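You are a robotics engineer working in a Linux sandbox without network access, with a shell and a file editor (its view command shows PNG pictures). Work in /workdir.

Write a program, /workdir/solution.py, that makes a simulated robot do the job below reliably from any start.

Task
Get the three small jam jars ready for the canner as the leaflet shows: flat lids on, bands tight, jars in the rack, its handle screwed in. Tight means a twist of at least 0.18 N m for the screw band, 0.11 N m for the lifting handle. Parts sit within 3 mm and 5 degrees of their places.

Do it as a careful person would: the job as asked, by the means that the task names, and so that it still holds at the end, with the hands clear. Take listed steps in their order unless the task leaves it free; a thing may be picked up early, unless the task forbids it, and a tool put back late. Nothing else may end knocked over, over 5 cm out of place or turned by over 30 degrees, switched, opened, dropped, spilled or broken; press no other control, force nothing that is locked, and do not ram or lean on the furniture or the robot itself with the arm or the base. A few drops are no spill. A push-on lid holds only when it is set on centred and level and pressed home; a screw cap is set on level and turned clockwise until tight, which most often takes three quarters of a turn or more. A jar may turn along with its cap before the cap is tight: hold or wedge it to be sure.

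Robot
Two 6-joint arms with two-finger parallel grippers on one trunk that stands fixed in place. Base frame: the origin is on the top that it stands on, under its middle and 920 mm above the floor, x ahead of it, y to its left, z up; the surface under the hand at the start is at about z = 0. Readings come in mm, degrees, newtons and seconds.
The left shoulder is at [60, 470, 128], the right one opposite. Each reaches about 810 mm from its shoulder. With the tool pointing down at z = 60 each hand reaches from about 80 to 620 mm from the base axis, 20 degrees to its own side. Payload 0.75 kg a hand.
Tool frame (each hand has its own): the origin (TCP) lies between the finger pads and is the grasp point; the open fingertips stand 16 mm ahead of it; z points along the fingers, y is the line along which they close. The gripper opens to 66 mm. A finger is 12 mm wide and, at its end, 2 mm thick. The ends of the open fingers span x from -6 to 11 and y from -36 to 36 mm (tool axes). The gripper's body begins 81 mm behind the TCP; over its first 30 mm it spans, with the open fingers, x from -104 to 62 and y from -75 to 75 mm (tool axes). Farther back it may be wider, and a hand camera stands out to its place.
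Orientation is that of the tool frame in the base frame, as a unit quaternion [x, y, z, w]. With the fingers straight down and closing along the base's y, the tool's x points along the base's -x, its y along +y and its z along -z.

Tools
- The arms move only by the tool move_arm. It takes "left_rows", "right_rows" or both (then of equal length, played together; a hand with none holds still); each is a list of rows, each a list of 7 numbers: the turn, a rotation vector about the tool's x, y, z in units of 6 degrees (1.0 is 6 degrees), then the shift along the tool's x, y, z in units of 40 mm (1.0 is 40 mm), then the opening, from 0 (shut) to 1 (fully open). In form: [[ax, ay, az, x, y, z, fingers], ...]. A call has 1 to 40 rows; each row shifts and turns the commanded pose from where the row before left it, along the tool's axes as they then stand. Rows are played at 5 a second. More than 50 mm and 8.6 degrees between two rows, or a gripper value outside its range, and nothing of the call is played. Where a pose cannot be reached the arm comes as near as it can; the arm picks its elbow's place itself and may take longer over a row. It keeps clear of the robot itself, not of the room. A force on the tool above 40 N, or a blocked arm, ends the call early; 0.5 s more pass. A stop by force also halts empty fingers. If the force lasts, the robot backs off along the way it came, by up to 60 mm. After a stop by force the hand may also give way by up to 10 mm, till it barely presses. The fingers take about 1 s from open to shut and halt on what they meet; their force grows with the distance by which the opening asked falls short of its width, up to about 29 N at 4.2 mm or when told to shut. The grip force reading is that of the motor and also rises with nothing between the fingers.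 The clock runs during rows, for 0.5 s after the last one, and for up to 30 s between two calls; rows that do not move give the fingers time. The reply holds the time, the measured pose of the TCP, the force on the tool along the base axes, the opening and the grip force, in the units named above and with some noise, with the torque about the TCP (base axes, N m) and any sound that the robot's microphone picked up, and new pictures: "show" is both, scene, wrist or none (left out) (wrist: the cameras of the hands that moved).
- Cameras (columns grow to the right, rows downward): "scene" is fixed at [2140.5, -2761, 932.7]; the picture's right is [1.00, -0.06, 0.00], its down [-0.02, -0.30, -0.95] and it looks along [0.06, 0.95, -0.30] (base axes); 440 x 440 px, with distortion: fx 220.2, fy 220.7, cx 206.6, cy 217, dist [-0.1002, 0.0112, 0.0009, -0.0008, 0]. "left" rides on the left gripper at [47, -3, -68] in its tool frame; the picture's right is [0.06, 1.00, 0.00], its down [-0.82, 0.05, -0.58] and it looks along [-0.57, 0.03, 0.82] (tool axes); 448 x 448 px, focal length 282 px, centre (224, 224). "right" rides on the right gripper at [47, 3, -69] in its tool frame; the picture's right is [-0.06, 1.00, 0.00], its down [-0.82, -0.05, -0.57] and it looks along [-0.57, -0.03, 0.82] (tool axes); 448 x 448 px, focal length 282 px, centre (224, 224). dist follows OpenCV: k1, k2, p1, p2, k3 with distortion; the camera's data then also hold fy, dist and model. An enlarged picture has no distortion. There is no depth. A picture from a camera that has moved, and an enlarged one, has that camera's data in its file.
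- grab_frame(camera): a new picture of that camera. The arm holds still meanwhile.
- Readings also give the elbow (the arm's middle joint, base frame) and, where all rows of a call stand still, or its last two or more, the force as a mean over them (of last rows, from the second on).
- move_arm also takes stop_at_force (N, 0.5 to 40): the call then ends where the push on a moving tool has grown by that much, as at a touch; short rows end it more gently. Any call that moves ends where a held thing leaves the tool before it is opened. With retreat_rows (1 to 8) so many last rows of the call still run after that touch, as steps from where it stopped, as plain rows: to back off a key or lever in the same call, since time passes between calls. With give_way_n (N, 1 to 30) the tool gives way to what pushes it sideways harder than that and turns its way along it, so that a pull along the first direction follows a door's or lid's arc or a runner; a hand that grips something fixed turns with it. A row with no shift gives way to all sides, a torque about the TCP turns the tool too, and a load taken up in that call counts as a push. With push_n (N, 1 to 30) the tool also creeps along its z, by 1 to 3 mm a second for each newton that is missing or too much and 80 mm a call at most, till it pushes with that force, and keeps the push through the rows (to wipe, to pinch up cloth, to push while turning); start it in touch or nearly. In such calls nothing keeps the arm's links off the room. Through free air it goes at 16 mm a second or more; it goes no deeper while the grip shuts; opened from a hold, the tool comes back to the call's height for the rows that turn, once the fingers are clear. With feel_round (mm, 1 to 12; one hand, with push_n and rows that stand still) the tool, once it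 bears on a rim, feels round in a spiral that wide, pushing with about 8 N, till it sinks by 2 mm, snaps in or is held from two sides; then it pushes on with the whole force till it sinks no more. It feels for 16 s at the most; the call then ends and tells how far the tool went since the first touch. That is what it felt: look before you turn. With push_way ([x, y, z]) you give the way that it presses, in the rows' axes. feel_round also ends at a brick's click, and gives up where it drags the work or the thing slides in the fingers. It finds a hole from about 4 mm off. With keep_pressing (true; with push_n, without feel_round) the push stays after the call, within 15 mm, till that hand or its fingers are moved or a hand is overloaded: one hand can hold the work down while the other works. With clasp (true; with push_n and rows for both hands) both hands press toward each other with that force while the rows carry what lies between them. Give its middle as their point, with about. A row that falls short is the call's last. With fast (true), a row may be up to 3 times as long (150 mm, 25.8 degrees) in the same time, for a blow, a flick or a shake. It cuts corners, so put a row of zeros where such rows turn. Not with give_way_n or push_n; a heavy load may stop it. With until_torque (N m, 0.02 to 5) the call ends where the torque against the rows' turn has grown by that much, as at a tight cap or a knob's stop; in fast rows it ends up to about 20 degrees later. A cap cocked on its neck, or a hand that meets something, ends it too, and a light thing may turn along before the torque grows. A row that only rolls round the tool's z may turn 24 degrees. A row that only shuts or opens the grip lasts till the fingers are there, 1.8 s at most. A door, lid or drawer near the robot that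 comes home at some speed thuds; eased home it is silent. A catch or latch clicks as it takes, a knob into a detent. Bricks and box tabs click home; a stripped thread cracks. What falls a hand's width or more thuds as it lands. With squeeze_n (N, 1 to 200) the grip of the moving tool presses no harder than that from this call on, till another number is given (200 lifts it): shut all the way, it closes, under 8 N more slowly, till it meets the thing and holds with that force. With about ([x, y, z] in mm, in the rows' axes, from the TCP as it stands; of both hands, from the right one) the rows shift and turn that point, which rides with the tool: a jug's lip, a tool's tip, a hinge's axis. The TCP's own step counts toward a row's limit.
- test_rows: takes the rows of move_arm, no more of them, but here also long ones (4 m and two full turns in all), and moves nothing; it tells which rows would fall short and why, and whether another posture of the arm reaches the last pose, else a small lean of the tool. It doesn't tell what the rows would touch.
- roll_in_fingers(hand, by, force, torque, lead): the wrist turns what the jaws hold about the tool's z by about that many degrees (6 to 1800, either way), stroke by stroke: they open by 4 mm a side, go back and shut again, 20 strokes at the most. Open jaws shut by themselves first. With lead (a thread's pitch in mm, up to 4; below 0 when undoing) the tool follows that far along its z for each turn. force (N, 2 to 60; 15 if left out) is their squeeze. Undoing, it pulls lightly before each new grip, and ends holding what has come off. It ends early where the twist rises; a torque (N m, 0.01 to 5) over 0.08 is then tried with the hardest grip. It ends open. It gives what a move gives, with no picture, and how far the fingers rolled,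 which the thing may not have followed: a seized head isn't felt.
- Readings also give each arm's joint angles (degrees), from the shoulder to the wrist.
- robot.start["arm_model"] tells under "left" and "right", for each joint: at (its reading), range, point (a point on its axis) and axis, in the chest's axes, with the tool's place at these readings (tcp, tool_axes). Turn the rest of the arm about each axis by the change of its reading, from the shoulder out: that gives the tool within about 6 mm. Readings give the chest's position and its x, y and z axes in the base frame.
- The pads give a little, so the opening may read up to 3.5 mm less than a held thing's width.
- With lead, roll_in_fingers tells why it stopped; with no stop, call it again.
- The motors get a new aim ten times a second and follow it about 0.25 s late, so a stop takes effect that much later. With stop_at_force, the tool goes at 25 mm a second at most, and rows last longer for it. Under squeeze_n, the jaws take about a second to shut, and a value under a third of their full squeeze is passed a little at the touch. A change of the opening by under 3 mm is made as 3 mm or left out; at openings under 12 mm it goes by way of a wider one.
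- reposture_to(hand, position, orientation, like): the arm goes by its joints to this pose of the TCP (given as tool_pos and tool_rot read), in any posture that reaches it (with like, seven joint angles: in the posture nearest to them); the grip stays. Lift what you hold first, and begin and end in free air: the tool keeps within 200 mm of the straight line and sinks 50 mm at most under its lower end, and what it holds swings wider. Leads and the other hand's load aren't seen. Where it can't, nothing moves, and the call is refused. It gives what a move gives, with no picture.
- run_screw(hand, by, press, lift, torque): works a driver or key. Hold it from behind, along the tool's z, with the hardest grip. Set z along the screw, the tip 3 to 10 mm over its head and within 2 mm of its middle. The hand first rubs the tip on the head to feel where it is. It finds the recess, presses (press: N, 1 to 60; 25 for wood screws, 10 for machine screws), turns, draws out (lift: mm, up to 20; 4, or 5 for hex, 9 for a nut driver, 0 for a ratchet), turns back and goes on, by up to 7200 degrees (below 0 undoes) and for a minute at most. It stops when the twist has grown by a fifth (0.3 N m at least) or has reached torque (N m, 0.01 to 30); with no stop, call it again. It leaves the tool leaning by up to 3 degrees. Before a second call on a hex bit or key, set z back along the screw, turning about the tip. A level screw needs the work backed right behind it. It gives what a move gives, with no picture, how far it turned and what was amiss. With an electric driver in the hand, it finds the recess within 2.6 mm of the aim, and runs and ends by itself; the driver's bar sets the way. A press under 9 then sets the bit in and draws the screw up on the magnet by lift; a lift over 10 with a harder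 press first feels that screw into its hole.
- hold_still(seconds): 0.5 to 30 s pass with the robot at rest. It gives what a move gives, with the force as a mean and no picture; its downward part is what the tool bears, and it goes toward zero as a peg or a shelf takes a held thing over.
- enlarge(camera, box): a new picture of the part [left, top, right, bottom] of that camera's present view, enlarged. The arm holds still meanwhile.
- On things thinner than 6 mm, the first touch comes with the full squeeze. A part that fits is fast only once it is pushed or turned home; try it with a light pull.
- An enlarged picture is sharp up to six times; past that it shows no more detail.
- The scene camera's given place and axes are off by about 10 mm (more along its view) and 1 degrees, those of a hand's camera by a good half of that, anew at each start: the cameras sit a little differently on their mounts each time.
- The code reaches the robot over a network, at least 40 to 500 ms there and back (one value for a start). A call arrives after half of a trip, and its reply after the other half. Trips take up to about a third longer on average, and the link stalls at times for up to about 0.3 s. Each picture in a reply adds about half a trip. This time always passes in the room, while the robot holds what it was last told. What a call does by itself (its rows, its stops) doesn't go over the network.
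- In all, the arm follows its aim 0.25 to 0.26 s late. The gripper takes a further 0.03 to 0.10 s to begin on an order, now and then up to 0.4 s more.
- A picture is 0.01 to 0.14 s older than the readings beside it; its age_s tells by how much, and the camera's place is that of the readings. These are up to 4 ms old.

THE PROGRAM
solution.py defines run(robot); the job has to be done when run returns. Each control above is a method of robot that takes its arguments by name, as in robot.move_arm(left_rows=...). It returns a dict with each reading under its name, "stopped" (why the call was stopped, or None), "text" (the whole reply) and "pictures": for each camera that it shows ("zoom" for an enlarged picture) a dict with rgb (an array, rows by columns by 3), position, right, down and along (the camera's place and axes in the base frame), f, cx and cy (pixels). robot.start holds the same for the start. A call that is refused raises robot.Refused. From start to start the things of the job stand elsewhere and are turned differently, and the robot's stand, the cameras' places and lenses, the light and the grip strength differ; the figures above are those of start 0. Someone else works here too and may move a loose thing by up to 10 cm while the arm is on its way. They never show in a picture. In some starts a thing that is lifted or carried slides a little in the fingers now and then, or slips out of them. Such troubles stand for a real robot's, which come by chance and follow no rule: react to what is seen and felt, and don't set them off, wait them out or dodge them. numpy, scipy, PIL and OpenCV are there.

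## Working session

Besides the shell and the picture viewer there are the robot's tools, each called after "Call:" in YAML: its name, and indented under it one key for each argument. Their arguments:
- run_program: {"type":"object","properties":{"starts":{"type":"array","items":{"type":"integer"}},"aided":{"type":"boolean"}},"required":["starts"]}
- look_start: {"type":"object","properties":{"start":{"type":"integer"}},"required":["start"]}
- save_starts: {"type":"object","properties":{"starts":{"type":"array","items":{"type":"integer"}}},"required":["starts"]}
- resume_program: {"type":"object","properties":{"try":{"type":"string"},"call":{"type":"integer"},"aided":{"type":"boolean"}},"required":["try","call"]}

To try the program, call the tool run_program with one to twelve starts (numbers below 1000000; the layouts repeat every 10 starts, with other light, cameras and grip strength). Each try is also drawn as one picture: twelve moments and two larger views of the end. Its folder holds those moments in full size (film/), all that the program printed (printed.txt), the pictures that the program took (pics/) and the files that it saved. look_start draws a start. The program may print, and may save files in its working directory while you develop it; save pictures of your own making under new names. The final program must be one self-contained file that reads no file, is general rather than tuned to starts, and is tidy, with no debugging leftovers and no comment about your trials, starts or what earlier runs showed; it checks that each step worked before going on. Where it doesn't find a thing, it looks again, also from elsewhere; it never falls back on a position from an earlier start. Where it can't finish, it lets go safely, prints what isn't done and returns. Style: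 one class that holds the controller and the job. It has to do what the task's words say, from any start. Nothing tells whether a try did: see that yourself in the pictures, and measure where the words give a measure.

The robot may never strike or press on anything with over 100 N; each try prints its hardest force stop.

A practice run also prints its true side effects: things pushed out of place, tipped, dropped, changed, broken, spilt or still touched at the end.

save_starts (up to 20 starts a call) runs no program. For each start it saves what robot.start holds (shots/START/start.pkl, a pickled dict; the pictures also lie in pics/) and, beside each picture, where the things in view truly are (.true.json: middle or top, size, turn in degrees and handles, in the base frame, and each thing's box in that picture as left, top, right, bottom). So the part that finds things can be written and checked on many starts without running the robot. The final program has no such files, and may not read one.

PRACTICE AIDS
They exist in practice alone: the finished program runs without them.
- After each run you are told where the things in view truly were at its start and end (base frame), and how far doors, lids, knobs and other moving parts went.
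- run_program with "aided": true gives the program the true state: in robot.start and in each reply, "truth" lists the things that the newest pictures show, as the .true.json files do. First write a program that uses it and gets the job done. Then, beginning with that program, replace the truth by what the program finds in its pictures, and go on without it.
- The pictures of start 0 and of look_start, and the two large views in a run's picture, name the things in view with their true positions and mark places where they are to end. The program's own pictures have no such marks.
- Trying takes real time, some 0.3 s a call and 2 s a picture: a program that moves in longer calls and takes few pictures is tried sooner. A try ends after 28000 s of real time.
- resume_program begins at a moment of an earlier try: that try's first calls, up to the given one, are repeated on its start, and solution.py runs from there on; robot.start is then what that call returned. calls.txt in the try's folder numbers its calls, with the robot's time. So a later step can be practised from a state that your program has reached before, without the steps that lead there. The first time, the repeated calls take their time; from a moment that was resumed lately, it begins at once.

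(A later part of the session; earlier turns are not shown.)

```bash
cd /workdir && cat src/m_ctl.py | sed -n 1,330p
```

```text
# ---------------------------------------------------------------- controller and job

# How far a joint rests behind its command: by the arm's weight and by a jar's, for each forearm
# length of lever, and by friction, which grows with that load.
GRAVITY_LAG, JAR_LAG = np.array([[0, 1.0, 0.33, 1.2, 1.0, 0], [0, 0.3, 0.12, 0.7, 1.4, 0]]) * DEG
STEADY_LAG, FRICTION_LAG = np.array([[0, 0.23, 0, 0, 0, 0], [0.14, 0.34, 0.16, 0.05, 0.1, 0.1]]) * DEG
# Reach, azimuth inwards, height, lean, roll and side tilt (degrees) of the look round, and of rest.
SURVEY = np.array([(200, 5, 330, -8, 0, 0), (190, 45, 330, -8, 0, 0), (190, 90, 330, -8, 0, 0),
                   (300, 78, 300, 0, 0, 0), (320, 55, 250, 5, -15, 14), (340, 35, 310, -14, -50, 0),
                   (310, 35, 250, 0, 60, -12), (300, 45, 290, 15, 150, 0), (270, 55, 300, 0, 70, 0)])
OTHER_SURVEYS = np.array([(0, 0, 0, 0, 0, 0), (15, -12, 10, 6, -10, 0), (10, 8, 15, 8, -25, 0)])
REST = (250, 15, 300)
BERTH = (118.0, 84.0)    # radius and height of the space round an arm's foot that the robot keeps its hands out of
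# How each part is taken: the height on it that lies at a depth in the tool, how much deeper the
# fingers then dip, the opening before and with it, the way back to clear it, how far it is lifted,
# how far over its seat it enters, and the most that the hand may lean there (degrees).
GRASPS = {kind: SimpleNamespace(**dict(zip("height depth dip open width back rise entry lean".split(), values)))
          for kind, values in {"jar": (48, 0, 0, 66, 54.5, 49, 42, 27, 65),
                               "lid": (5.6, 12, 3, 59, 47.6, 7, 25, 9, 20),
                               "band": (11, 8, 0, 66, 55.1, 17, 28, 12, 30),
                               "closed jar": (11, 8, 0, 66, 55.1, 17, 90, 27, 30),
                               "handle": (116, 0, 0, 42, 29.8, 34, 75, 7, 65)}.items()}
LEANS = (0, 10, 20, 30, 37, 45, 55, 65, 90, 110, 125, 140, 150, 160, 170, 180)
# What each part goes on, and how high over that its foot comes to rest before any screwing.
SEATS = {"jar": ("rack", RACK_FLOOR), "lid": ("jar", 74.0), "band": ("lid", -2.3),
         "closed jar": ("rack", RACK_FLOOR + 66), "handle": ("rack", 28.5)}
CUPS, STUD, SPOTS = (0, 1, 2), 3, CUP_SPOTS + [np.zeros(3)]    # the places on the rack
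# What may be uppermost at a cup or the stud, and about how high its foot then is.
STACKS = [{"band": 77, "lid": 82, "jar": RACK_FLOOR}] * 3 + [{"handle": 26}]
PITCH = {"closed jar": 4.5, "handle": 1.1}
TWIST = {"closed jar": 0.32, "handle": 0.28}      # N m beyond the wrist's friction; 0.18 and 0.11 are asked
WRIST_FRICTION = 0.04
WAIST = 40                                        # how far under its band a jar is held
SEEN, SURE = 0.4, 0.5                             # least score of a fit that is believed, and beyond doubt


class Setback(Exception):
    """A step did not go as planned."""


def holding(kind, lean, lower=0, shallower=0):
    """Where a part lies in the tool frame when the fingers take it at a lean to its axis."""
    grasp = GRASPS[kind]
    height = grasp.height - lower
    if grasp.depth:    # held by its rim, where the fingertips' corners must not reach too far
        height = HEIGHT[kind] / 2 + np.cos(lean) * (height - HEIGHT[kind] / 2 + 4 * abs(np.sin(lean)))
    return inverse(pose(pointing(0, lean), height * UP) @ pose(np.eye(3), -(grasp.depth + shallower) * UP))


def grip_height(kind, held):
    """How high on a part's axis the fingers have it."""
    return apply(inverse(held), GRASPS[kind].depth * UP)[2]


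def new_part(kind, frame):
    return SimpleNamespace(kind=kind, frame=frame, place=None, tight=False)


def backed(tool, distance):
    return shifted(tool, -distance * tool[:3, 2])


def holds_for(kind, frame, for_seat=True):
    """The ways to hold a part that lies like this, the best first, each with its cost: those in
    which it can be set on its seat, or all."""
    grasp, tilt, holds = GRASPS[kind], tilt_of(frame) / DEG, []
    shifts = [(0, 0)] + [(0, 9)] * (not grasp.depth) + [(26, 0)] * (kind == "jar" and not for_seat)
    for lean, (lower, shallower) in itertools.product({*LEANS, *np.negative(LEANS[:-1])}, shifts):
        if abs(abs(lean) - tilt) < 60 and (abs(lean) <= grasp.lean or not for_seat):
            ill_seen = lean < -30 if kind == "jar" else kind == "handle" and -50 < lean < -15
            cost = abs(abs(lean) - tilt / (1 + for_seat)) / 35 + ill_seen + lower / 30 + shallower / 6
            holds.append((cost, holding(kind, lean * DEG, lower, shallower)))
    return sorted(holds, key=lambda hold: hold[0])


def middle_of(part):
    return apply(part.frame, SHAPES[part.kind].middle * UP)


class Canner:
    def __init__(self, robot):
        self.robot, self.reply = robot, robot.start
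        self.arms = {hand: new_arm(robot.start, hand) for hand in HANDS}
        for hand, arm in self.arms.items():
            self.read(hand)
            arm.command, arm.lag = arm.joints, np.zeros((2, 6))
            arm.opening, arm.load, arm.resting = FULL_OPENING, None, False
        self.body = np.vstack([solids_of("trunk", np.eye(4))] + [
            solids_of("arm foot", pose(np.eye(3), arm.shoulder * [1, 1, 0])) for arm in self.arms.values()])
        self.rack, self.parts, self.boards, self.stands, self.misses = None, [], [], NOTHING, []
        self.berth, self.draws = np.array(BERTH), np.random.default_rng(0)

    # ------------------------------------------------------------ moving

    def call(self, control, **arguments):
        reply = getattr(self.robot, control)(**arguments)
        if "left_tool_pos" in reply:
            self.reply = reply
            for hand in HANDS:
                self.read(hand)
        return reply

    def read(self, hand):
        """Takes over the joint readings, refined by the reading of the tool's place."""
        arm = self.arms[hand]
        joints = np.array(self.reply[hand + "_joint angles"])[JOINTS] * DEG
        read = pose(chain(arm, joints)[0][:3, :3], self.reply[hand + "_tool_pos"])
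        finer = joints_for(arm, read, joints, as_read=True)
        arm.joints = joints if finer is None else finer

    def tool(self, hand):
        return true_tool(self.arms[hand], self.arms[hand].joints)

    def play(self, commands, **options):
        """Plays a list of joint commands for each hand that moves. Tells whether the twist rose."""
        rows = {}
        commands = {hand: in_rows(self.arms[hand], self.arms[hand].command, path) for hand, path in commands.items()}
        for hand, path in commands.items():
            arm = self.arms[hand]
            frames = [chain(arm, joints)[0] for joints in [arm.command, *path]]
            rows[hand] = [[*(turn_vector(step[:3, :3]) / (6 * DEG)).tolist(), *(step[:3, 3] / 40).tolist(),
                           arm.opening / FULL_OPENING]
                          for step in (inverse(a) @ b for a, b in zip(frames, frames[1:]))]
        count = max(map(len, rows.values()))
        for hand in rows:
            rows[hand] += [[0] * 6 + rows[hand][-1][6:]] * (count - len(rows[hand]))
        for first in range(0, count, 40):
            reply = self.call("move_arm", **{hand + "_rows": rows[hand][first:first + 40] for hand in rows}, **options)
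            stopped = reply["stopped"]
            if not stopped and "out of reach" in reply["text"]:
                stopped, self.berth = "the arm keeps clear of the robot", self.berth + 4
            if stopped:
                for arm in self.arms.values():
                    arm.command = arm.joints
                if "torque grew" not in stopped:
                    raise Setback(stopped)
                return True
            for hand, path in commands.items():
                self.arms[hand].command = path[:first + 40][-1]
        return False

    def anchor(self, hand):
        """Gives the present command anew as an absolute pose, for rows only add up."""
        arm = self.arms[hand]
        frame = chain(arm, arm.command)[0]
        with contextlib.suppress(self.robot.Refused):
            self.call("reposture_to", hand=hand, position=frame[:3, 3].tolist(),
                      orientation=Rotation.from_matrix(frame[:3, :3]).as_quat().tolist(),
                      like=np.insert(arm.command / DEG, 2, 0).tolist())

    def posture(self, hand, target, near=None):
        arm = self.arms[hand]
        near = posture_for(arm, target) if near is None else near
        joints = None if near is None else joints_for(arm, target, near)
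        if joints is None:
            raise Setback("a pose is out of reach")
        return joints

    def sweep(self, hand, start, goal):
        """Postures from the start to the goal, one a row, easing in and out."""
        arm, count = self.arms[hand], 2
        while True:
            path = start + (1 - np.cos(np.linspace(0, np.pi, count + 1)))[:, None] / 2 * (goal - start)
            frames = [chain(arm, joints)[0] for joints in path]
            steps = np.array([difference(b, a) for a, b in zip(frames, frames[1:])])
            excess = max(np.linalg.norm(steps[:, :3], axis=1).max() / 30,
                         np.linalg.norm(steps[:, 3:], axis=1).max() / (6.5 * DEG))
            if excess <= 1:
                return list(path[1:])
            count = int(np.ceil(count * excess))

    def lead(self, hand, path):
        """Commands that make the joints follow a path in spite of friction and gravity,
        and the way in which each joint goes last."""
        arm = self.arms[hand]
        commands, before, way = [], arm.joints, np.zeros(6)
        weight = GRAVITY_LAG + JAR_LAG * (arm.load is not None and "jar" in arm.load.kind)
        for joints in path:
            moving = np.abs(joints - before) > 0.05 * DEG
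            way, before = np.where(moving, np.sign(joints - before), way), np.where(moving, joints, before)
            learnt = arm.lag.mean(0) + way * (arm.lag[0] - arm.lag[1]) / 2
            sag = weight * gravity_levers(arm, joints) + STEADY_LAG
            commands.append(joints + sag + way * (FRICTION_LAG + 0.52 * np.abs(sag)) + learnt)
        return commands, way

    def drive(self, hand, path, free=True, **options):
        """Takes the joints along a path. In free air, learns from how far short they stop."""
        arm, start = self.arms[hand], self.arms[hand].joints
        commands, way = self.lead(hand, path)
        arm.resting = False
        self.play({hand: commands + commands[-1:]}, **options)
        miss = np.clip(path[-1] - arm.joints, -0.5 * DEG, 0.5 * DEG)
        if free:
            gain = np.where(np.abs(arm.joints - start) > 0.03 * DEG, 0.15, 0.4)
            arm.lag = np.clip(arm.lag + np.array([way > 0, way < 0]) * gain * miss, -DEG, DEG)

    def glide(self, hand, target, step=12.0, free=True):
        """A straight move that slows down towards its end."""
        arm, start = self.arms[hand], self.tool(hand)
        change = difference(target, start)
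        count = np.ceil(1.5 * max(np.linalg.norm(change[:3]) / step, np.linalg.norm(change[3:]) / (5 * DEG), 0.5))
        path = [arm.joints]
        for share in np.sin(np.linspace(0, np.pi / 2, int(count) + 1)[1:]):
            path.append(self.posture(hand, nudged(start, change * share), path[-1]))
        self.drive(hand, path[1:], free)

    def settle(self, hand, target, tolerance, slack=None, point=(0, 0, 0)):
        """Corrects until a point of the tool rests at its place in the target pose, with some slack
        in height. The last millimetre is made up by the wrist, whose joints stick least."""
        arm, slack = self.arms[hand], slack or 1.5 * tolerance
        for attempt in range(9):
            tool = self.tool(hand)
            miss = apply(target, point) - apply(tool, point)
            aside, askew = np.linalg.norm(miss[:2]), angle_between(tool[:3, 2], target[:3, 2])
            if aside < tolerance and abs(miss[2]) < slack and askew < DEG or attempt == 8:
                break
            if aside < 1.8 and abs(miss[2]) < slack and askew < 0.7 * DEG and tilt_of(tool) > 120 * DEG:
                _, points, axes = chain(arm, arm.joints)
                slope = np.cross(axes[3:5], apply(tool, point) - points[3:5])[:, :2].T
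                self.drive(hand, [arm.joints + np.r_[0, 0, 0, np.linalg.solve(slope, miss[:2]), 0]])
            else:
                self.glide(hand, target)
        if aside > 3.5 or abs(miss[2]) > 6:
            raise Setback("the hand is held off its place")

    def relax(self, hand):
        """Stops pressing and twisting, and stays."""
        self.drive(hand, [self.arms[hand].joints])

    def grip(self, hand, opening):
        arm = self.arms[hand]
        arm.opening = opening
        self.play({hand: [arm.command] * 4})

    def grips(self, hand, kind):
        return abs(self.reply[hand + "_opening"] - GRASPS[kind].width) < 3.2

    # ------------------------------------------------------------ planning

    def solids(self, without=()):
        return np.vstack([self.body, self.stands] + [
            solids_of(part.kind, part.frame) for part in self.parts
            if not any(part is other for other in [*without, *(arm.load for arm in self.arms.values())])])

    def shape_of(self, hand):
        """The points of the hand with what it holds."""
        arm = self.arms[hand]
        if arm.load is None:
            return hand_points(arm.opening)
        return np.vstack([hand_points(GRASPS[arm.load.kind].width), load_points(arm.load.kind, arm.held)])

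    def room(self, without=(), other=None):
        """What a hand has to keep clear of: all but the given parts, and the other hand if named."""
        points = arm_points(self.arms[other], self.arms[other].joints, self.shape_of(other)) if other else []
        berths = [[*arm.shoulder[:2], 0, *UP, *self.berth] for arm in self.arms.values()]
        return SimpleNamespace(solids=np.vstack([self.solids(without), berths]), boards=self.boards, other=points)

    def crowding(self, hand, tool, local, room):
        """The cost of a tool pose by how near things are; infinite where they are too near."""
        arm = self.arms[hand]
        if (joints := posture_for(arm, tool)) is None:
            return np.inf
        points = arm_points(arm, joints, local)
        points[:len(local), :3] = apply(tool, local[:, :3])
        gaps = gaps_in(room, points)
        return np.inf if gaps.min() < 0 else 0.25 * np.log1p(np.exp(-gaps / 3).sum() * 3)

    def best_pose(self, hand, kind, held, frame, room, back, rise):
        """The cost and the tool pose of the best way round to have a part at the frame, such that
        the hand can also go back along its fingers and straight up from there."""
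        arm, local, options = self.arms[hand], hand_points(GRASPS[kind].open), []
        downhill = azimuth_of(frame[2, :2])
        for spin in downhill + np.arange(0, 360, 10) * DEG:
            tool = frame @ pose(turn(spin * UP), np.zeros(3)) @ inverse(held)
            ways = [backed(tool, back), shifted(tool, rise * UP)]
            if abs(tool[2, 1]) > 0.33 or np.isinf(cost := strain(arm, tool)):
                continue
            cost = max(cost, *(strain(arm, way) for way in ways)) + 12 * tool[2, 1] ** 2
            if np.isfinite(cost):
                options.append((cost + self.crowding(hand, tool, local, room), tool, ways))
        for cost, tool, ways in sorted(options, key=lambda option: option[0]):
            passed = [nudged(tool, share * difference(way, tool)) for way in ways for share in (0.3, 0.6, 1)]
            if np.isfinite(cost) and all(np.isfinite(self.crowding(hand, step, local, room)) for step in passed):
                return cost, tool
        return np.inf, None

    def pose_at(self, hand, part, held, frame):
        grasp = GRASPS[part.kind]
        return self.best_pose(hand, part.kind, held, frame, self.room(self.stack_of(frame, part)),
                              grasp.back + 25, grasp.rise)

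    def stack_of(self, frame, part):
        """The part, and the other parts in line with it when it is at the frame."""
        return [part] + [other for other in self.parts if other is not self.rack
                         and np.linalg.norm(other.frame[:2, 3] - frame[:2, 3]) < 15]

    def plan_transfer(self, part, start, seat):
        """The hand and the hold with which to take a part from one frame to another, or None."""
        best, plan = np.inf, None
        for (cost, held), hand in itertools.product(holds_for(part.kind, start), HANDS):
            for frame in (start, seat):
                cost += self.pose_at(hand, part, held, frame)[0] if cost < best else 0
            if cost < best:
                best, plan = cost, (hand, held)
        return plan

    def raised(self, hand, joints, rise):
        """The posture with the tool that much higher, drawn in as far as the reach needs."""
        arm = self.arms[hand]
        tool = true_tool(arm, joints)
        for pull in np.arange(0, 2.1, 0.25) * rise:
            higher = shifted(tool, rise * UP - pull * level(azimuth_of(tool[:3, 3] - arm.shoulder)))
            if np.isfinite(strain(arm, higher)):
                return posture_for(arm, higher)
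        return joints

    def routes(self, hand, goal):
        """Lists of postures by which to go to the goal, the short and low ones first."""
        arm = self.arms[hand]
        yield [goal]
        lifted = [[self.raised(hand, joints, rise) for joints in (arm.joints, goal)] for rise in (20, 45, 90, 150)]
        routes = [[lifted[-1][0], self.posture(hand, self.outlook(hand, *REST)), lifted[-1][1], goal]]
        for first, last in lifted:
            routes += [[first, goal], [last, goal], [first, last, goal]]
        for spread in np.linspace(25, 110, 120):
            via = true_tool(arm, arm.joints + self.draws.uniform(0.2, 0.8) * (goal - arm.joints))
            via = nudged(via, spread * (self.draws.normal(size=6) * [1, 1, 0.5, 0, 0, 0.004] + [0, 0, 0.5, 0, 0, 0]))
            if np.isfinite(strain(arm, via)):
                first, last = lifted[self.draws.integers(3)]
                routes += [[posture_for(arm, via), goal], [first, posture_for(arm, via), last, goal]]
```

```bash
cd /workdir && cat src/m_ctl.py | sed -n 330,600p
```

```text
                routes += [[posture_for(arm, via), goal], [first, posture_for(arm, via), last, goal]]

        def length(route):
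            frames = [chain(arm, joints)[0] for joints in [arm.joints] + route]
            return sum(np.linalg.norm(difference(a, b) * [1, 1, 2, 60, 60, 60]) for a, b in zip(frames, frames[1:]))

        yield from sorted(routes, key=length)

    def travel(self, hand, target, alone=True):
        """Takes the hand to a pose by a way that is free, with the other one at rest unless it helps."""
        if alone:
            self.rest(OTHER[hand])
        self.anchor(hand)
        arm, goal = self.arms[hand], self.posture(hand, target)
        room, local = self.room(other=OTHER[hand]), self.shape_of(hand)

        def spare(joints):
            return gaps_in(room, arm_points(arm, joints, local)).min()

        ends = [(joints, spare(joints) - 3) for joints in (arm.joints, goal)]
        best, chosen = -14, None
        for route in self.routes(hand, goal):
            path, worst = np.vstack([self.sweep(hand, *leg) for leg in zip([arm.joints] + route, route)]), np.inf
            for joints in path:
                wanted = min(15, *(gap + np.linalg.norm((joints - end) * [60, 60, 50, 30, 30, 10]) for end, gap in ends))
                if (worst := min(worst, spare(joints) - wanted)) <= best:
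                    break
            else:
                best, chosen = worst, path
            if best >= 0:
                break
        self.note("route", None, None, best, [])
        if chosen is None:
            raise Setback("no free way for the %s hand" % hand)
        self.drive(hand, chosen)

    def rest(self, hand):
        if not self.arms[hand].resting:
            self.travel(hand, self.outlook(hand, *REST), alone=False)
            self.arms[hand].resting = True

    # ------------------------------------------------------------ looking

    def view_of(self, hand, picture):
        arm = self.arms[hand]
        joints = joints_for(arm, stated_camera(picture) @ inverse(arm.mount), arm.joints, as_read=True)
        joints = arm.joints if joints is None else joints
        tool = true_tool(arm, joints)
        return prepare(SimpleNamespace(
            hand=hand, rgb=np.ascontiguousarray(picture["rgb"], np.uint8), lens=lens_of(picture),
            joints=joints, tool=tool, camera=tool @ true_mount(arm), opening=self.reply[hand + "_opening"]))

    def look(self, hand, point=None, radius=0.0):
        """A new view from the hand as it stands; enlarged round a point if one is given."""
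        self.play({hand: [self.arms[hand].command]})
        if point is None:
            return self.view_of(hand, self.call("grab_frame", camera=hand)["pictures"][hand])
        arm = self.arms[hand]
        whole = SimpleNamespace(camera=self.tool(hand) @ true_mount(arm), lens=arm.lens)
        spots = project(whole, point + radius * np.vstack([np.eye(3), -np.eye(3)]) @ whole.camera[:3, :3].T)
        half = np.clip(np.ptp(spots, axis=0).max() / 2, 40, arm.frame_size / 2)
        middle = np.clip(spots.mean(0), half, arm.frame_size - half)
        box = np.r_[middle - half, middle + half].astype(int).tolist()
        return self.view_of(hand, self.call("enlarge", camera=hand, box=box)["pictures"]["zoom"])

    def outlook(self, hand, reach, azimuth, height, lean=0, roll=0, side=0):
        """A tool pose given from the hand's shoulder, mirrored for the left hand."""
        mirror = DEG if hand == "right" else -DEG
        place = self.arms[hand].shoulder * [1, 1, 0] + reach * level(azimuth * mirror) + height * UP
        rotation = pointing(azimuth * mirror, lean * DEG) @ turn([side * mirror, 0, 0])
        return pose(rotation @ turn([0, 0, roll * mirror]), place)

    def survey(self, entries):
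        """Views of the whole top from both hands."""
        views = []
        for hand in HANDS:
            self.anchor(hand)
        for entry in entries:
            goals = {hand: self.posture(hand, self.outlook(hand, *entry)) for hand in HANDS}
            self.play({hand: self.sweep(hand, self.arms[hand].command, goal) + [goal] * 2
                       for hand, goal in goals.items()}, show="wrist")
            views += [self.view_of(hand, self.reply["pictures"][hand]) for hand in HANDS]
        for arm in self.arms.values():
            arm.resting = False
        return views

    def calibrate(self):
        """Finds both arms' errors from how the top's grain lies in overlapping views."""
        views = []
        for change in OTHER_SURVEYS:
            views += self.survey(SURVEY + change)
            adjust(self.arms, views, grain_matches(views, rough=True), [200, 60, 20, 6, 2, 1, 0.6])
            support = adjust(self.arms, views, grain_matches(views, rough=False), [1, 0.6, 0.4, 0.4])
            if np.sum(support > 40) >= 2 * len(SURVEY) - 2:
                break
        for view in views:
            view.tool = view.camera @ inverse(true_mount(self.arms[view.hand]))
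        return views

    def vantages(self, hand, part):
        """Two tool poses from which the camera sees a part well, from different sides."""
        arm, middle, local = self.arms[hand], middle_of(part), self.shape_of(hand) + [0, 0, 0, 12]
        room, screens, options = self.room(), self.screens(part), []
        nearest = 140 + 1.4 * SHAPES[part.kind].size
        for further, steep, swing in itertools.product((0, 50, 110), (78, 66, 54, 42), (0, -25, 25, -55, 55)):
            azimuth = azimuth_of(middle - arm.shoulder) + (swing + self.draws.uniform(-10, 10)) * DEG
            eye = middle + (nearest + further) * (UP * np.sin(steep * DEG) - level(azimuth) * np.cos(steep * DEG))
            rotation = pointing(azimuth, (75 - steep) * DEG)
            tool = pose(rotation, eye - rotation @ arm.mount[:3, 3])
            cost = strain(arm, tool) + further / 120 + ((66 - steep) / 35) ** 2
            if np.isfinite(cost) and np.isfinite(self.crowding(hand, tool, local, room)):
                unseen = hidden(screens, outline(part.kind, part.frame, eye)[0][::8], eye).mean()
                options.append((cost + 4 * unseen, eye - middle, tool))
        pairs = [(a[0] + b[0] + 0.1 * max(0, 32 - angle_between(a[1], b[1]) / DEG), a, b)
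                 for a, b in itertools.combinations(options, 2)]
        best = min(pairs, key=lambda pair: pair[0], default=[])[1:]
        return [tool for _, sight, tool in sorted(best, key=lambda option: option[1][2])]

    def screens(self, part):
        """The solids that may hide a part: all but itself and what it rests on or holds."""
        solids = self.solids(self.stack_of(part.frame, part) if part is not self.rack else [part])
        return solids[np.linalg.norm(solids[:, :3] - part.frame[:3, 3], axis=1) < 330]

    def sight(self, hand, *parts, anyhow=False, tries=2):
        """Looks closely from two sides at a spot where one of these parts may be.
        Takes over where the best fitting one is and returns it, or None if none fits."""
        first, screens = parts[0], self.screens(parts[0])
        self.arms[hand].opening = FULL_OPENING
        for _ in range(tries):
            views = []
            for tool in self.vantages(hand, first):
                self.travel(hand, tool)
                views.append(self.look(hand, middle_of(first), SHAPES[first.kind].size + 18))
            fits = [(*closer_fit(views, part.kind, part.frame, screens), part) for part in parts]
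            if anyhow and best_of(fits)[1] < SURE:
                fits += [(*closer_fit(views, part.kind, part.frame, screens, anyhow), part) for part in parts]
            frame, score, part = best_of(fits)
            self.note("locate", part, frame, score, views)
            if score > SEEN:
                self.move(part, frame)
                return part
        return None

    def finds(self, hand, part):
        """Tells whether a part is near where it was, and takes over how it lies there."""
        loose = part.place is None and part is not self.rack
        twins = [new_part(kind, part.frame) for kind in DISCS if loose and part.kind in DISCS and kind != part.kind]
        if self.sight(hand, part, *twins, anyhow=loose) is part:
            return True
        self.misses.append(part)
        return False

    def locate(self, hand, part):
        if not self.finds(hand, part):
            raise Setback("the %s is not where it was" % part.kind)

    def move(self, part, frame):
        """Takes over a part's new place; what is on the rack goes with it."""
        for other in self.parts:
            if part is self.rack and other.place is not None:
                other.frame = frame @ inverse(part.frame) @ other.frame
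        part.frame = frame

    def confirm(self, hand, part):
        """Looks at a part from just over it and takes over where it is."""
        view = self.look(hand)
        frame, score = fit_part([view], part.kind, part.frame, [2, 2, 1], [0, 0, 0], self.screens(part))
        self.note("confirm", part, frame, score, [view])
        if score < SEEN:
            raise Setback("the %s is not where it was" % part.kind)
        self.move(part, frame)

    def check_load(self, hand):
        """Looks at what the hand holds, for it may have slid down. Returns the view."""
        arm, views = self.arms[hand], [self.look(hand)]
        kind, tool, fits = arm.load.kind, views[0].tool, []
        if not self.grips(hand, kind):
            raise Setback("the %s is not in the fingers" % kind)
        if kind == "handle":
            views.append(self.look(hand, (tool @ arm.held)[:3, 3], 35))
        rocks = 0.025 if kind == "handle" else 0.004    # on the knob's ribs
        for slide, turned in itertools.product((0, 5, 10), (False, True)):
            guess = tool @ shifted(arm.held, -slide * tool[2, :3] * [1, 0, 1])
            frame, score = fit_part(views, kind, guess, [2, 0.3, 2.5], [rocks, 0.08 if turned else 0.015, rocks],
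                                    axes=tool[:3, :3], pivot=grip_height(kind, arm.held))
            fits.append((frame, score - 0.03 * turned - 0.003 * slide))
        frame, score = best_of(fits)
        self.note("load", arm.load, frame, score, views, tool @ arm.held)
        if score > SEEN:
            arm.held = inverse(tool) @ frame
        return views[0]

    def rack_stands(self, hand):
        """Looks past the hand's load to tell whether the rack, or what is on it, is still where it was."""
        arm, view = self.arms[hand], self.check_load(hand)
        mask_out(view, load_points(arm.load.kind, arm.held)[:, :3])
        for part in self.parts:
            if part is self.rack or part.place is not None and part is not arm.load:
                frame, score = fit_part([view], part.kind, part.frame, [2, 2, 1], [0, 0, 0.02], self.screens(part))
                self.note("hover", part, frame, score, [view])
                if score > SEEN:
                    return np.linalg.norm(frame[:2, 3] - part.frame[:2, 3]) < 2.5
        return False

    def note(self, *a):
        pass

    def take_stock(self, views):
        """Finds the rack and the loose parts. Returns what may be a part but is not sure to be."""
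        frame, score = find_rack(views, self.body, azimuth_of(self.rack.frame[:3, 0]) if self.rack else 0)
        if score < 0.3:
            raise Setback("the rack is not to be seen")
        if self.rack is None:
            self.rack = new_part("rack", frame)
            self.boards = find_boards(views, np.vstack([self.body, solids_of("rack", frame)]))
        self.move(self.rack, frame)
        found = [fit for kind in KINDS for fit in find_loose(views, kind, self.boards, self.body)]
        for part in self.parts[1:]:
            if part.place is None:
                frame, score = fit_part(best_views(views, middle_of(part)), part.kind, part.frame, [1, 1, 1], [0, 0, 0])
                found.append((frame, score + 0.1, part.kind))    # what has not moved is known better
        self.parts, doubtful = [self.rack] + [part for part in self.parts if part.place is not None], []
        for frame, score, kind in sorted(found, key=lambda fit: -fit[1]):
            part = new_part(kind, frame)
            (self.parts if score > SURE and self.is_new(part) and not self.missed(part) else doubtful).append(part)
        self.note("stock", None, None, 0, views, [(s, k, f) for f, s, k in found])
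        return doubtful

    def add_stands(self):
        """Notes the posts under the lids and the holder round the handle."""
        for part in self.parts:
            if part.kind == "handle" or part.kind == "lid" and part.frame[2, 3] > POST_TOP - 5:
                kind = "lid post" if part.kind == "lid" else "handle holder"
                self.stands = np.vstack([self.stands, solids_of(kind, aimed(part.kind, part.frame, UP))])

    def is_new(self, part):
        """Tells whether no other part takes up the place of this one. On a jar in the rack anything may lie."""
        middle = middle_of(part)
        known = [solids_of(other.kind, other.frame) for other in self.parts[1:]
                 if other is not part and (other.place is None or middle[2] < 76)]
        return distance_to(np.vstack([NOTHING] + known), np.array([middle]))[0] > 3

    def missed(self, part):
        """How often such a part was looked for in vain at this spot."""
        return sum(other.kind == part.kind and np.linalg.norm(middle_of(other) - middle_of(part)) < 12
                   for other in self.misses)

    def search(self, doubtful):
        """Looks closely at the parts of a kind of which there seem to be too many, and at what may be
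        a part of a kind of which there are too few."""
        def surplus(kind):
            return len(self.loose(kind)) - len(self.lacking(kind))

        for part in self.loose("band"):
            if surplus("jar") < 0 and part.frame[2, 3] > 45 and tilt_of(part.frame) < 100 * DEG:
                part.kind = "closed jar"
        for kind in KINDS:
            for part in self.loose(kind)[::-1]:
                if surplus(kind) > 0 and not self.finds(self.nearest_hand(part), part):
                    self.forget([part])
        for kind in KINDS:
            likely = sorted((part for part in doubtful if part.kind == kind), key=self.missed)
            for part in itertools.islice((part for part in likely if surplus(kind) < 0 and self.is_new(part)), 4):
                self.parts.append(part)
                if not (self.finds(self.nearest_hand(part), part) and self.is_new(part)):
                    self.forget([part])
```

```bash
cd /workdir && cat src/e_fit.py src/d_room.py
```

```text
# ---------------------------------------------------------------- fitting parts to pictures

# Edges are circles as (x, y, z, radius, weight, seen). The two letters tell what is seen of one
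# from over it and from under it: all, the near half, the far half, or nothing.
# Walls are (radius, low, high, weight). The middle is the height of what is seen best, the size
# a radius that takes in the edges.
SHAPES = {
    "jar": SimpleNamespace(
        edges=[(0, 0, JAM_LEVEL, 21.4, 1.5, "an"), (0, 0, 0.8, 27.6, 0.7, "na"), (0, 0, 73.5, 24.2, 0.4, "fn")],
        walls=[(28, 4, 54, 1)], middle=50, size=50),
    "lying jar": SimpleNamespace(    # goes more by its jam, for the glass hardly shows
        edges=[(0, 0, 5, 25.3, 1, "nn"), (0, 0, JAM_LEVEL - 0.5, 21.4, 1, "an"), (0, 0, 73, 24.2, 0.4, "fn")],
        walls=[(25.3, 7, 56, 0.6), (21.4, 62.5, JAM_LEVEL, 2), (28, 4, 54, 0.6)]),
    "lid": SimpleNamespace(
        edges=[(0, 0, 3.8, 24.6, 1, "a-"), (0, 0, 4, 9.4, 1, "a-"),
               (0, 0, 2, 24.6, 1, "-a"), (0, 0, 2, 20.3, 0.5, "-a"), (0, 0, 0, 19, 0.5, "-a")],
        walls=[], middle=3, size=25),
    "band": SimpleNamespace(
        edges=[(0, 0, 15, 19.9, 1.5, "a-"), (0, 0, 15, 26.9, 0.6, "a-"), (0, 0, 13.8, 28.4, 0.8, "an"),
               (0, 0, 0, 28.4, 0.7, "na"), (0, 0, 0, 26.2, 1, "-a"), (0, 0, 12.7, 19.9, 1.2, "-a")],
        walls=[(28.4, 2, 12, 1)], middle=10, size=30),
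    "handle": SimpleNamespace(
        edges=[(0, 0, 129, 10.8, 1.5, "an"), (0, 0, 124, 15.6, 0.3, "an"), (0, 0, 105.5, 15.6, 0.3, "na"),
               (0, 0, 0, 6.9, 1.2, "na"), (0, 0, 12, 6.9, 0.6, "nn")],
        walls=[(6.9, 1, 12, 1.5), (5, 20, 95, 1.2), (15.5, 106, 122, 0.4)], middle=112, size=75),
    "rack": SimpleNamespace(
        edges=[(0, 0, 7.6, 84.7, 0.7, "a-"), (0, 0, BOSS_TOP, 9, 1, "a-")]
        + [(*spot[:2], CUP_RIM, radius, 1, "a-") for spot in CUP_SPOTS for radius in (32, 34)]
        + [(*spot[:2], RACK_FLOOR, 29, 0.7, "f-") for spot in CUP_SPOTS]
        + [(*(-58 / 48 * spot[:2]), 7.6, 9.1, 1, "a-") for spot in CUP_SPOTS], walls=[], middle=20, size=88),
}
SHAPES["closed jar"] = SHAPES["band"]
NOTHING = np.zeros((0, 8))
JAM_TONES = np.array([[4, -8, 4], [0.5, 0.5, 0.5]])    # how purple and how bright, from the log tones


def is_lying_jar(kind, frame):
    return kind == "jar" and abs(float(frame[2, 2])) < 0.7


def outline(kind, frame, eye):
    """Points on a part's visible edges, with the edges' directions and weights."""
    eye, rows = apply(inverse(frame), eye), []
    for x, y, z, radius, weight, seen in SHAPES[kind].edges:
        angles = np.linspace(0, 2 * np.pi, int(np.clip(2.4 * radius, 30, 90)), endpoint=False)
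        outward = np.c_[np.cos(angles), np.sin(angles), 0 * angles]
        rim = [x, y, z] + radius * outward
        near = np.sum((eye - rim) * outward, 1) >= 0
        letter = seen[0] if eye[2] > z + 15 else seen[1] if eye[2] < z - 15 else "n"
        shown = near & (letter in "an") | ~near & (letter in "af")
        rows.append(np.c_[rim, np.cross(UP, outward), np.full(len(rim), weight)][shown])
    for radius, low, high, weight in SHAPES[kind].walls:
        for side in (-1, 1) * int(np.hypot(*eye[:2]) > 1.3 * radius):
            angle = azimuth_of(eye) + side * np.arccos(radius / np.hypot(*eye[:2]))
            rows.append([[*(radius * level(angle) + z * UP), *UP, weight] for z in np.arange(low, high, 2.5)])
    rows = np.vstack(rows)
    if kind == "handle":
        rows = rows[(rows[:, 2] > 100) | ~hidden(solids_of(kind, np.eye(4))[-1:], rows[:, :3], eye)]
    return apply(frame, rows[:, :3]), rows[:, 3:6] @ frame[:3, :3].T, rows[:, 6]


def mask_out(view, corners):
    """Marks what lies between these points of the tool frame as not free."""
    pixels = np.clip(project(view, apply(view.tool, corners)), -2e4, 2e4)
    cv2.fillConvexPoly(view.free, cv2.convexHull(pixels.astype(np.int32)), 0)


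def prepare(view):
    """Adds the log tones and the mask of the pixels that the hand's own fingers leave free."""
    view.tones = np.log(view.rgb.astype(np.float32) + 25)
    view.free = np.ones(view.rgb.shape[:2], np.uint8)
    for side in (-1, 1):
        mask_out(view, [[x, side * (view.opening / 2 + y), z] for z, width, thickness in ((17, 7, 4), (-40, 19, 31))
                        for x in (-width, width) for y in (-1, thickness)])
    return view


def edge_profiles(view, kind, frame, reach, screens):
    """For each outline point, how strong an edge lies at each distance across it (in steps of
    about a pixel), and how far a nudge of the part moves the point that way."""
    eye, by_jam = view.camera[:3, 3], is_lying_jar(kind, frame)
    points, tangents, weights = outline("lying jar" if by_jam else kind, frame, eye)
    if len(points) < 12:
        return None
    pixels = project(view, points)
    along = project(view, points + 0.01 * tangents) - pixels
    along /= np.linalg.norm(along, axis=1)[:, None] + 1e-12
    across = along[:, ::-1] * [1, -1]
    shown = cv2.remap(view.free, pixels[None].astype(np.float32), None, cv2.INTER_NEAREST)[0] > 0
    shown &= (points - eye) @ view.camera[:3, 2] > 20
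    if len(screens) and shown.any():
        shown[shown] = ~hidden(screens, points[shown], eye)
    if shown.sum() < 12:
        return None
    points, pixels, along, across = points[shown], pixels[shown], along[shown], across[shown]
    slope = np.stack([np.sum((project(view, points + 0.01 * axis) - pixels) * across, 1) / 0.01
                      for axis in np.eye(3)], 1)
    per_mm = np.median(np.linalg.norm(slope, axis=1))
    step = max(0.5, reach * per_mm / 30, 0.3 * per_mm * by_jam)
    tones = cv2.transform(view.tones, JAM_TONES) if by_jam else view.tones
    tones = cv2.GaussianBlur(tones, (0, 0), max(1.0 if by_jam else 0.6, 0.7 * step))
    spots = pixels[:, None] + step * np.arange(-31, 32)[:, None] * across[:, None]
    strip = sum(cv2.remap(tones, (spots + k * max(1, 0.5 * per_mm) * along[:, None]).astype(np.float32),
                          None, cv2.INTER_LINEAR, borderMode=cv2.BORDER_REPLICATE) for k in range(-2, 3)) / 5
    change = np.linalg.norm(strip[:, 2:] - strip[:, :-2], axis=2) / min(step, 1)
    ridge = np.maximum(change - 0.8 * cv2.blur(change, (9, 1)), 0)
    return SimpleNamespace(strength=ridge / (ridge + 0.06), points=points, slope=slope / step,
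                           weights=weights[shown], share=weights[shown].sum() / weights.sum())


def edge_value(edges, steps, blur):
    """Mean edge strength under the outline after each of these steps, less their unlikeliness."""
    table = cv2.GaussianBlur(edges.strength, (0, 1), blur, sigmaY=1e-3)
    table[:, [0, -1]] = table.mean()
    spots = np.clip(np.rint(steps @ edges.slope.T + 30), 0, 60).astype(int)
    return table[np.arange(len(table)), spots] @ edges.weights - 0.003 * np.sum((steps + edges.state) ** 2, 1)


def climb(edges, step):
    """Draws the outline on to the edges near it. Returns the value reached and the step."""
    for width in (3, 2.5, 2, 2, 1.5, 1.5, 1.2, 1.2, 1.2, 1.2):
        miss = np.arange(-30, 31) - (edges.slope @ step)[:, None]
        near = edges.strength ** 2 * np.exp(-0.5 * (miss / width) ** 2)
        gain = 150 * edges.weights / (near.sum(1) + 0.05 * width) / width ** 2
        step = step + np.linalg.solve(edges.slope.T * (gain * near.sum(1)) @ edges.slope + np.eye(6),
                                      1.3 * edges.slope.T @ (gain * np.sum(near * miss, 1)) - step - edges.state)
    return edge_value(edges, step[None], 0.6)[0], step


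def fit_part(views, kind, guess, shift_spread, turn_spread, screens=NOTHING, axes=np.eye(3), pivot=None):
    """Fits a part's edges to the views, where the screens do not hide them. The spreads say how
    far it may be from the guess, along and about the axes. Returns its frame and a score."""
    spread = np.zeros((6, 6))
    spread[:3, :3], spread[3:, 3:] = axes * shift_spread, axes * turn_spread
    middle = pose(np.eye(3), (SHAPES[kind].middle if pivot is None else pivot) * UP)
    state, frame = np.zeros(6), guess
    reach = 2.2 * max(shift_spread) + 25 * max(turn_spread) + 2
    draws = np.random.default_rng(0).normal(size=(1500, 6))
    for stage, reach in enumerate([reach, max(reach / 3, 2.5), 2.0, 1.5]):
        profiles = [p for p in (edge_profiles(view, kind, frame, reach, screens) for view in views) if p]
        if not profiles:
            return guess, 0.0
        strength, points, slope, weights = (np.concatenate([getattr(p, name) for p in profiles])
                                            for name in ("strength", "points", "slope", "weights"))
        slope = np.c_[slope, np.cross(points - (frame @ middle)[:3, 3], slope)] @ spread
        edges = SimpleNamespace(strength=strength, slope=slope, weights=weights / weights.sum(), state=state)
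        starts = np.zeros((1, 6))
        if stage < 2:
            scatter = np.linalg.inv(np.eye(6) + slope.T @ slope / len(slope) / 8 ** 2)
            starts = np.vstack([starts, draws @ np.linalg.cholesky(scatter).T])
            starts = starts[np.argsort(-edge_value(edges, starts, 1.5))[:4]]
        score, step = max((climb(edges, start) for start in starts), key=lambda result: result[0])
        state = state + step
        frame = nudged(guess @ middle, spread @ state) @ inverse(middle)
    return frame, score * min(1, 4 * max(p.share for p in profiles))


def aimed(kind, frame, axis):
    """The part's frame turned about its middle, so that its axis points that way."""
    middle = apply(frame, SHAPES[kind].middle * UP)
    if np.dot(frame[:3, 2], axis) < 0:
        frame = swung(frame, apply(frame, HEIGHT[kind] / 2 * UP) if kind == "jar" else middle, np.pi * frame[:3, 0])
        middle = apply(frame, SHAPES[kind].middle * UP)
    return swung(frame, middle, turn_between(frame[:3, 2], axis))


def cone(tilt, count):
    return [UP * np.cos(tilt * DEG) + level(angle) * np.sin(tilt * DEG) for angle in np.arange(count) * 2 * np.pi / count]


def best_of(fits):
    return max(fits, key=lambda fit: fit[1])


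def closer_fit(views, kind, guess, screens, anyhow=False):
    """The best fit near the guess, or lying anyhow at that spot. A part is taken to be
    level, or to lie level, unless a tilt fits clearly better."""
    def fitted(start, tilt, doubt=0):
        frame, score = fit_part(views, kind, start, [3, 3, 3], [*tilt, 0], screens, slope_axes(start))
        return frame, score - doubt

    if kind == "rack":
        return fit_part(views, kind, guess, [3, 3, 1], [0.003, 0.003, 0.05], screens)
    lying_jar = is_lying_jar(kind, guess)
    axes = [guess[:3, 2], -guess[:3, 2]] if kind in DISCS or lying_jar else [guess[:3, 2]]
    if abs(guess[2, 2]) > 0.7 and kind != "handle":
        axes += [np.sign(guess[2, 2]) * axis for axis in cone(13, 5)]
    starts = [shifted(aimed(kind, guess, axis), slide * axis)
              for axis in axes for slide in ((-8, 0, 8) if lying_jar else [0])]
    if anyhow:
        starts += [aimed(kind, guess, face * axis) for tilt, count in ((0, 1), (20, 6), (42, 10), (64, 14), (85, 16))
                   for axis in cone(tilt, count) for face in (1, -1)]
    doubts = [0.03 if lying_jar or start[:3, 2] @ guess[:3, 2] > 0.9 else 0.06 for start in starts]
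    frame, score = best_of(fitted(start, (0.1, 0.1), doubt) for start, doubt in zip(starts, doubts))
    axis = frame[:3, 2]
    if abs(axis[2]) > 0.7:
        return best_of([(frame, score), fitted(aimed(kind, frame, np.sign(axis[2]) * UP), (0.003, 0.003))])
    return best_of([(frame, score), fitted(aimed(kind, frame, unit(axis * [1, 1, 0])), (0.003, 0.1))])


def slope_axes(frame):
    """A level axis across the part, a second one across it, and its own axis, as columns."""
    across = level(azimuth_of(frame[:3, 2]) + np.pi / 2)
    return np.c_[across, np.cross(frame[:3, 2], across), frame[:3, 2]]


# ---------------------------------------------------------------- the parts, and room for the hands

# A part's frame has its origin in the middle of its foot and z along its axis.
CUP_SPOTS = [48 * level(k * 120 * DEG) for k in range(3)]
RACK_FLOOR, CUP_RIM, BOSS_TOP, STUD_TOP = 8.0, 30.0, 24.0, 33.0
JAM_LEVEL, BOARD_TOP, POST_TOP = 68.0, 10.0, 24.0
BOARDS = np.array([[120.0, 95.0], [100.0, 100.0]])    # half sizes
KINDS, DISCS = ("jar", "lid", "band", "handle"), ("lid", "band")
WORK_AREA = np.array([[-70.0, -540.0], [460.0, 540.0]])    # the leaflet stands before or behind it
# The bulk of each thing as cylinders: middle of the foot, radius, height.
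BULK = {
    "jar": [(0, 0, 0, 28, 60), (0, 0, 60, 24.3, 16)],
    "lid": [(0, 0, 0, 24.6, 4)],
    "band": [(0, 0, 0, 28.4, 15)],
    "closed jar": [(0, 0, -66, 28, 66), (0, 0, 0, 28.4, 15)],    # goes by the frame of its band
    "handle": [(0, 0, 0, 6.5, 101), (0, 0, 101, 15.7, 28)],
    "rack": [(0, 0, 0, 85, 7.6), (0, 0, 0, 9, BOSS_TOP)] + [(*spot, 34, CUP_RIM) for spot in CUP_SPOTS],
    "lid post": [(0, 0, -14, 13, 14)],
    "handle holder": [(0, 0, 0, 14.2, 30)],
    "trunk": [(0, 0, 0, 55, 20), (0, 0, 0, 48, 105), (-10, 0, 105, 25, 60), (-35, 0, 165, 25, 500)],
    "arm foot": [(0, 0, 0, 105, 15), (0, 0, 0, 62, 80), (0, 0, 80, 54, 100)],
}
HEIGHT = {kind: pieces[-1][2] + pieces[-1][4] for kind, pieces in BULK.items()}


def solids_of(kind, frame):
    """Cylinders in the base frame as rows of foot, axis, radius and height."""
    return np.array([[*apply(frame, piece[:3]), *frame[:3, 2], *piece[3:]] for piece in BULK[kind]])


def distance_to(solids, points):
    """Each point's distance to the nearest solid; negative inside one."""
    feet, axes = solids[:, :3], solids[:, 3:6]
    along = points @ axes.T - np.sum(feet * axes, 1)
    across = np.sqrt(np.maximum(cdist(points, feet, "sqeuclidean") - along ** 2, 0)) - solids[:, 6]
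    beyond = np.maximum(along - solids[:, 7], -along)
    outside = np.hypot(np.maximum(across, 0), np.maximum(beyond, 0))
    return (outside + np.minimum(np.maximum(across, beyond), 0)).min(1, initial=500)


def hidden(solids, points, eye):
    """Which points have a solid between them and the eye."""
    sight = eye - points
    length = np.linalg.norm(sight, axis=1)[:, None]
    shares = np.minimum(np.r_[2:30:4, 30:200:10] / length, 1)
    samples = points[:, None] + shares[:, :, None] * sight[:, None]
    return (distance_to(solids, samples.reshape(-1, 3)).reshape(shares.shape) < -0.5).any(1)


def off_boards(boards, points):
    """Level distance of each point to the nearest board; negative over one."""
    gaps = [(np.abs(apply(inverse(frame), points)[:, :2]) - half).max(1) for frame, half in boards]
    return np.min(gaps + [np.full(len(points), 500)], 0)


def ground_height(boards, point):
    return BOARD_TOP * (off_boards(boards, np.array([point]))[0] < 0)


def box_skin(*ranges):
    grid = np.stack(np.meshgrid(*(np.linspace(low, high, 2 + (high - low) // 20) for low, high in ranges)), -1)
    grid = grid.reshape(-1, 3)
    return grid[np.any((grid == grid.min(0)) | (grid == grid.max(0)), 1)]


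# Points of a hand in its tool frame, each with the distance that it keeps from things.
HAND_BODY = np.vstack(
    [np.pad(box_skin(*box), ((0, 0), (0, 1)), constant_values=7) for box in (
        ((-32, 32), (-75, 75), (-100, -75)), ((25, 66), (-25, 25), (-111, -62)),
        ((-104, -32), (-50, 50), (-140, -95)))] + [[0, 0, z, 48] for z in range(-220, -120, 20)])


def hand_points(opening):
    fingers = [[x * (6 + 14 * share), side * (opening / 2 + y * (2 + 33 * share)), 16 - 71 * share, 1.5 + 3 * share]
               for share in np.linspace(0, 1, 8) for side in (-1, 1) for x in (-1, 0, 1) for y in (0, 1)]
    return np.vstack([fingers, HAND_BODY])


def load_points(kind, held):
    """Points of a held part in the tool frame, as for the hand."""
    rims = [radius * level(angle) + (z + rise) * UP for _, _, z, radius, height in BULK[kind]
            for rise in (0, height / 2, height) for angle in np.arange(10) * np.pi / 5]
    return np.c_[apply(held, rims), np.full(len(rims), 3)]


def arm_points(arm, joints, local):
    """The hand's points and the forearm's in the base frame, with their distances."""
    _, (_, _, elbow, _, wrist, _), _ = chain(arm, joints)
    return np.vstack([np.c_[apply(true_tool(arm, joints), local[:, :3]), local[:, 3]],
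                      np.c_[np.linspace(wrist, elbow, 10), np.full(10, 55)]])


def gaps_in(room, points):
    """How much more than its distance each point has to spare."""
    spots, (x, _, z, margin) = points[:, :3], points.T
    ground = np.minimum(z, np.maximum(z - BOARD_TOP, off_boards(room.boards, spots)))
    leaflet = 0.94 * (np.minimum(x - WORK_AREA[0, 0], WORK_AREA[1, 0] - x) + 0.36 * z)
    gaps = np.min([distance_to(room.solids, spots), 2.5 * ground - 1.5 * np.maximum(margin - 1.5, 0),
                   np.maximum(leaflet, z - 270)], 0) - margin
    if len(room.other) and np.linalg.norm(room.other[:, :3].mean(0) - spots.mean(0)) < 520:
        gaps = np.minimum(gaps, (cdist(spots, room.other[:, :3]) - room.other[:, 3]).min(1) - margin)
    return gaps
```

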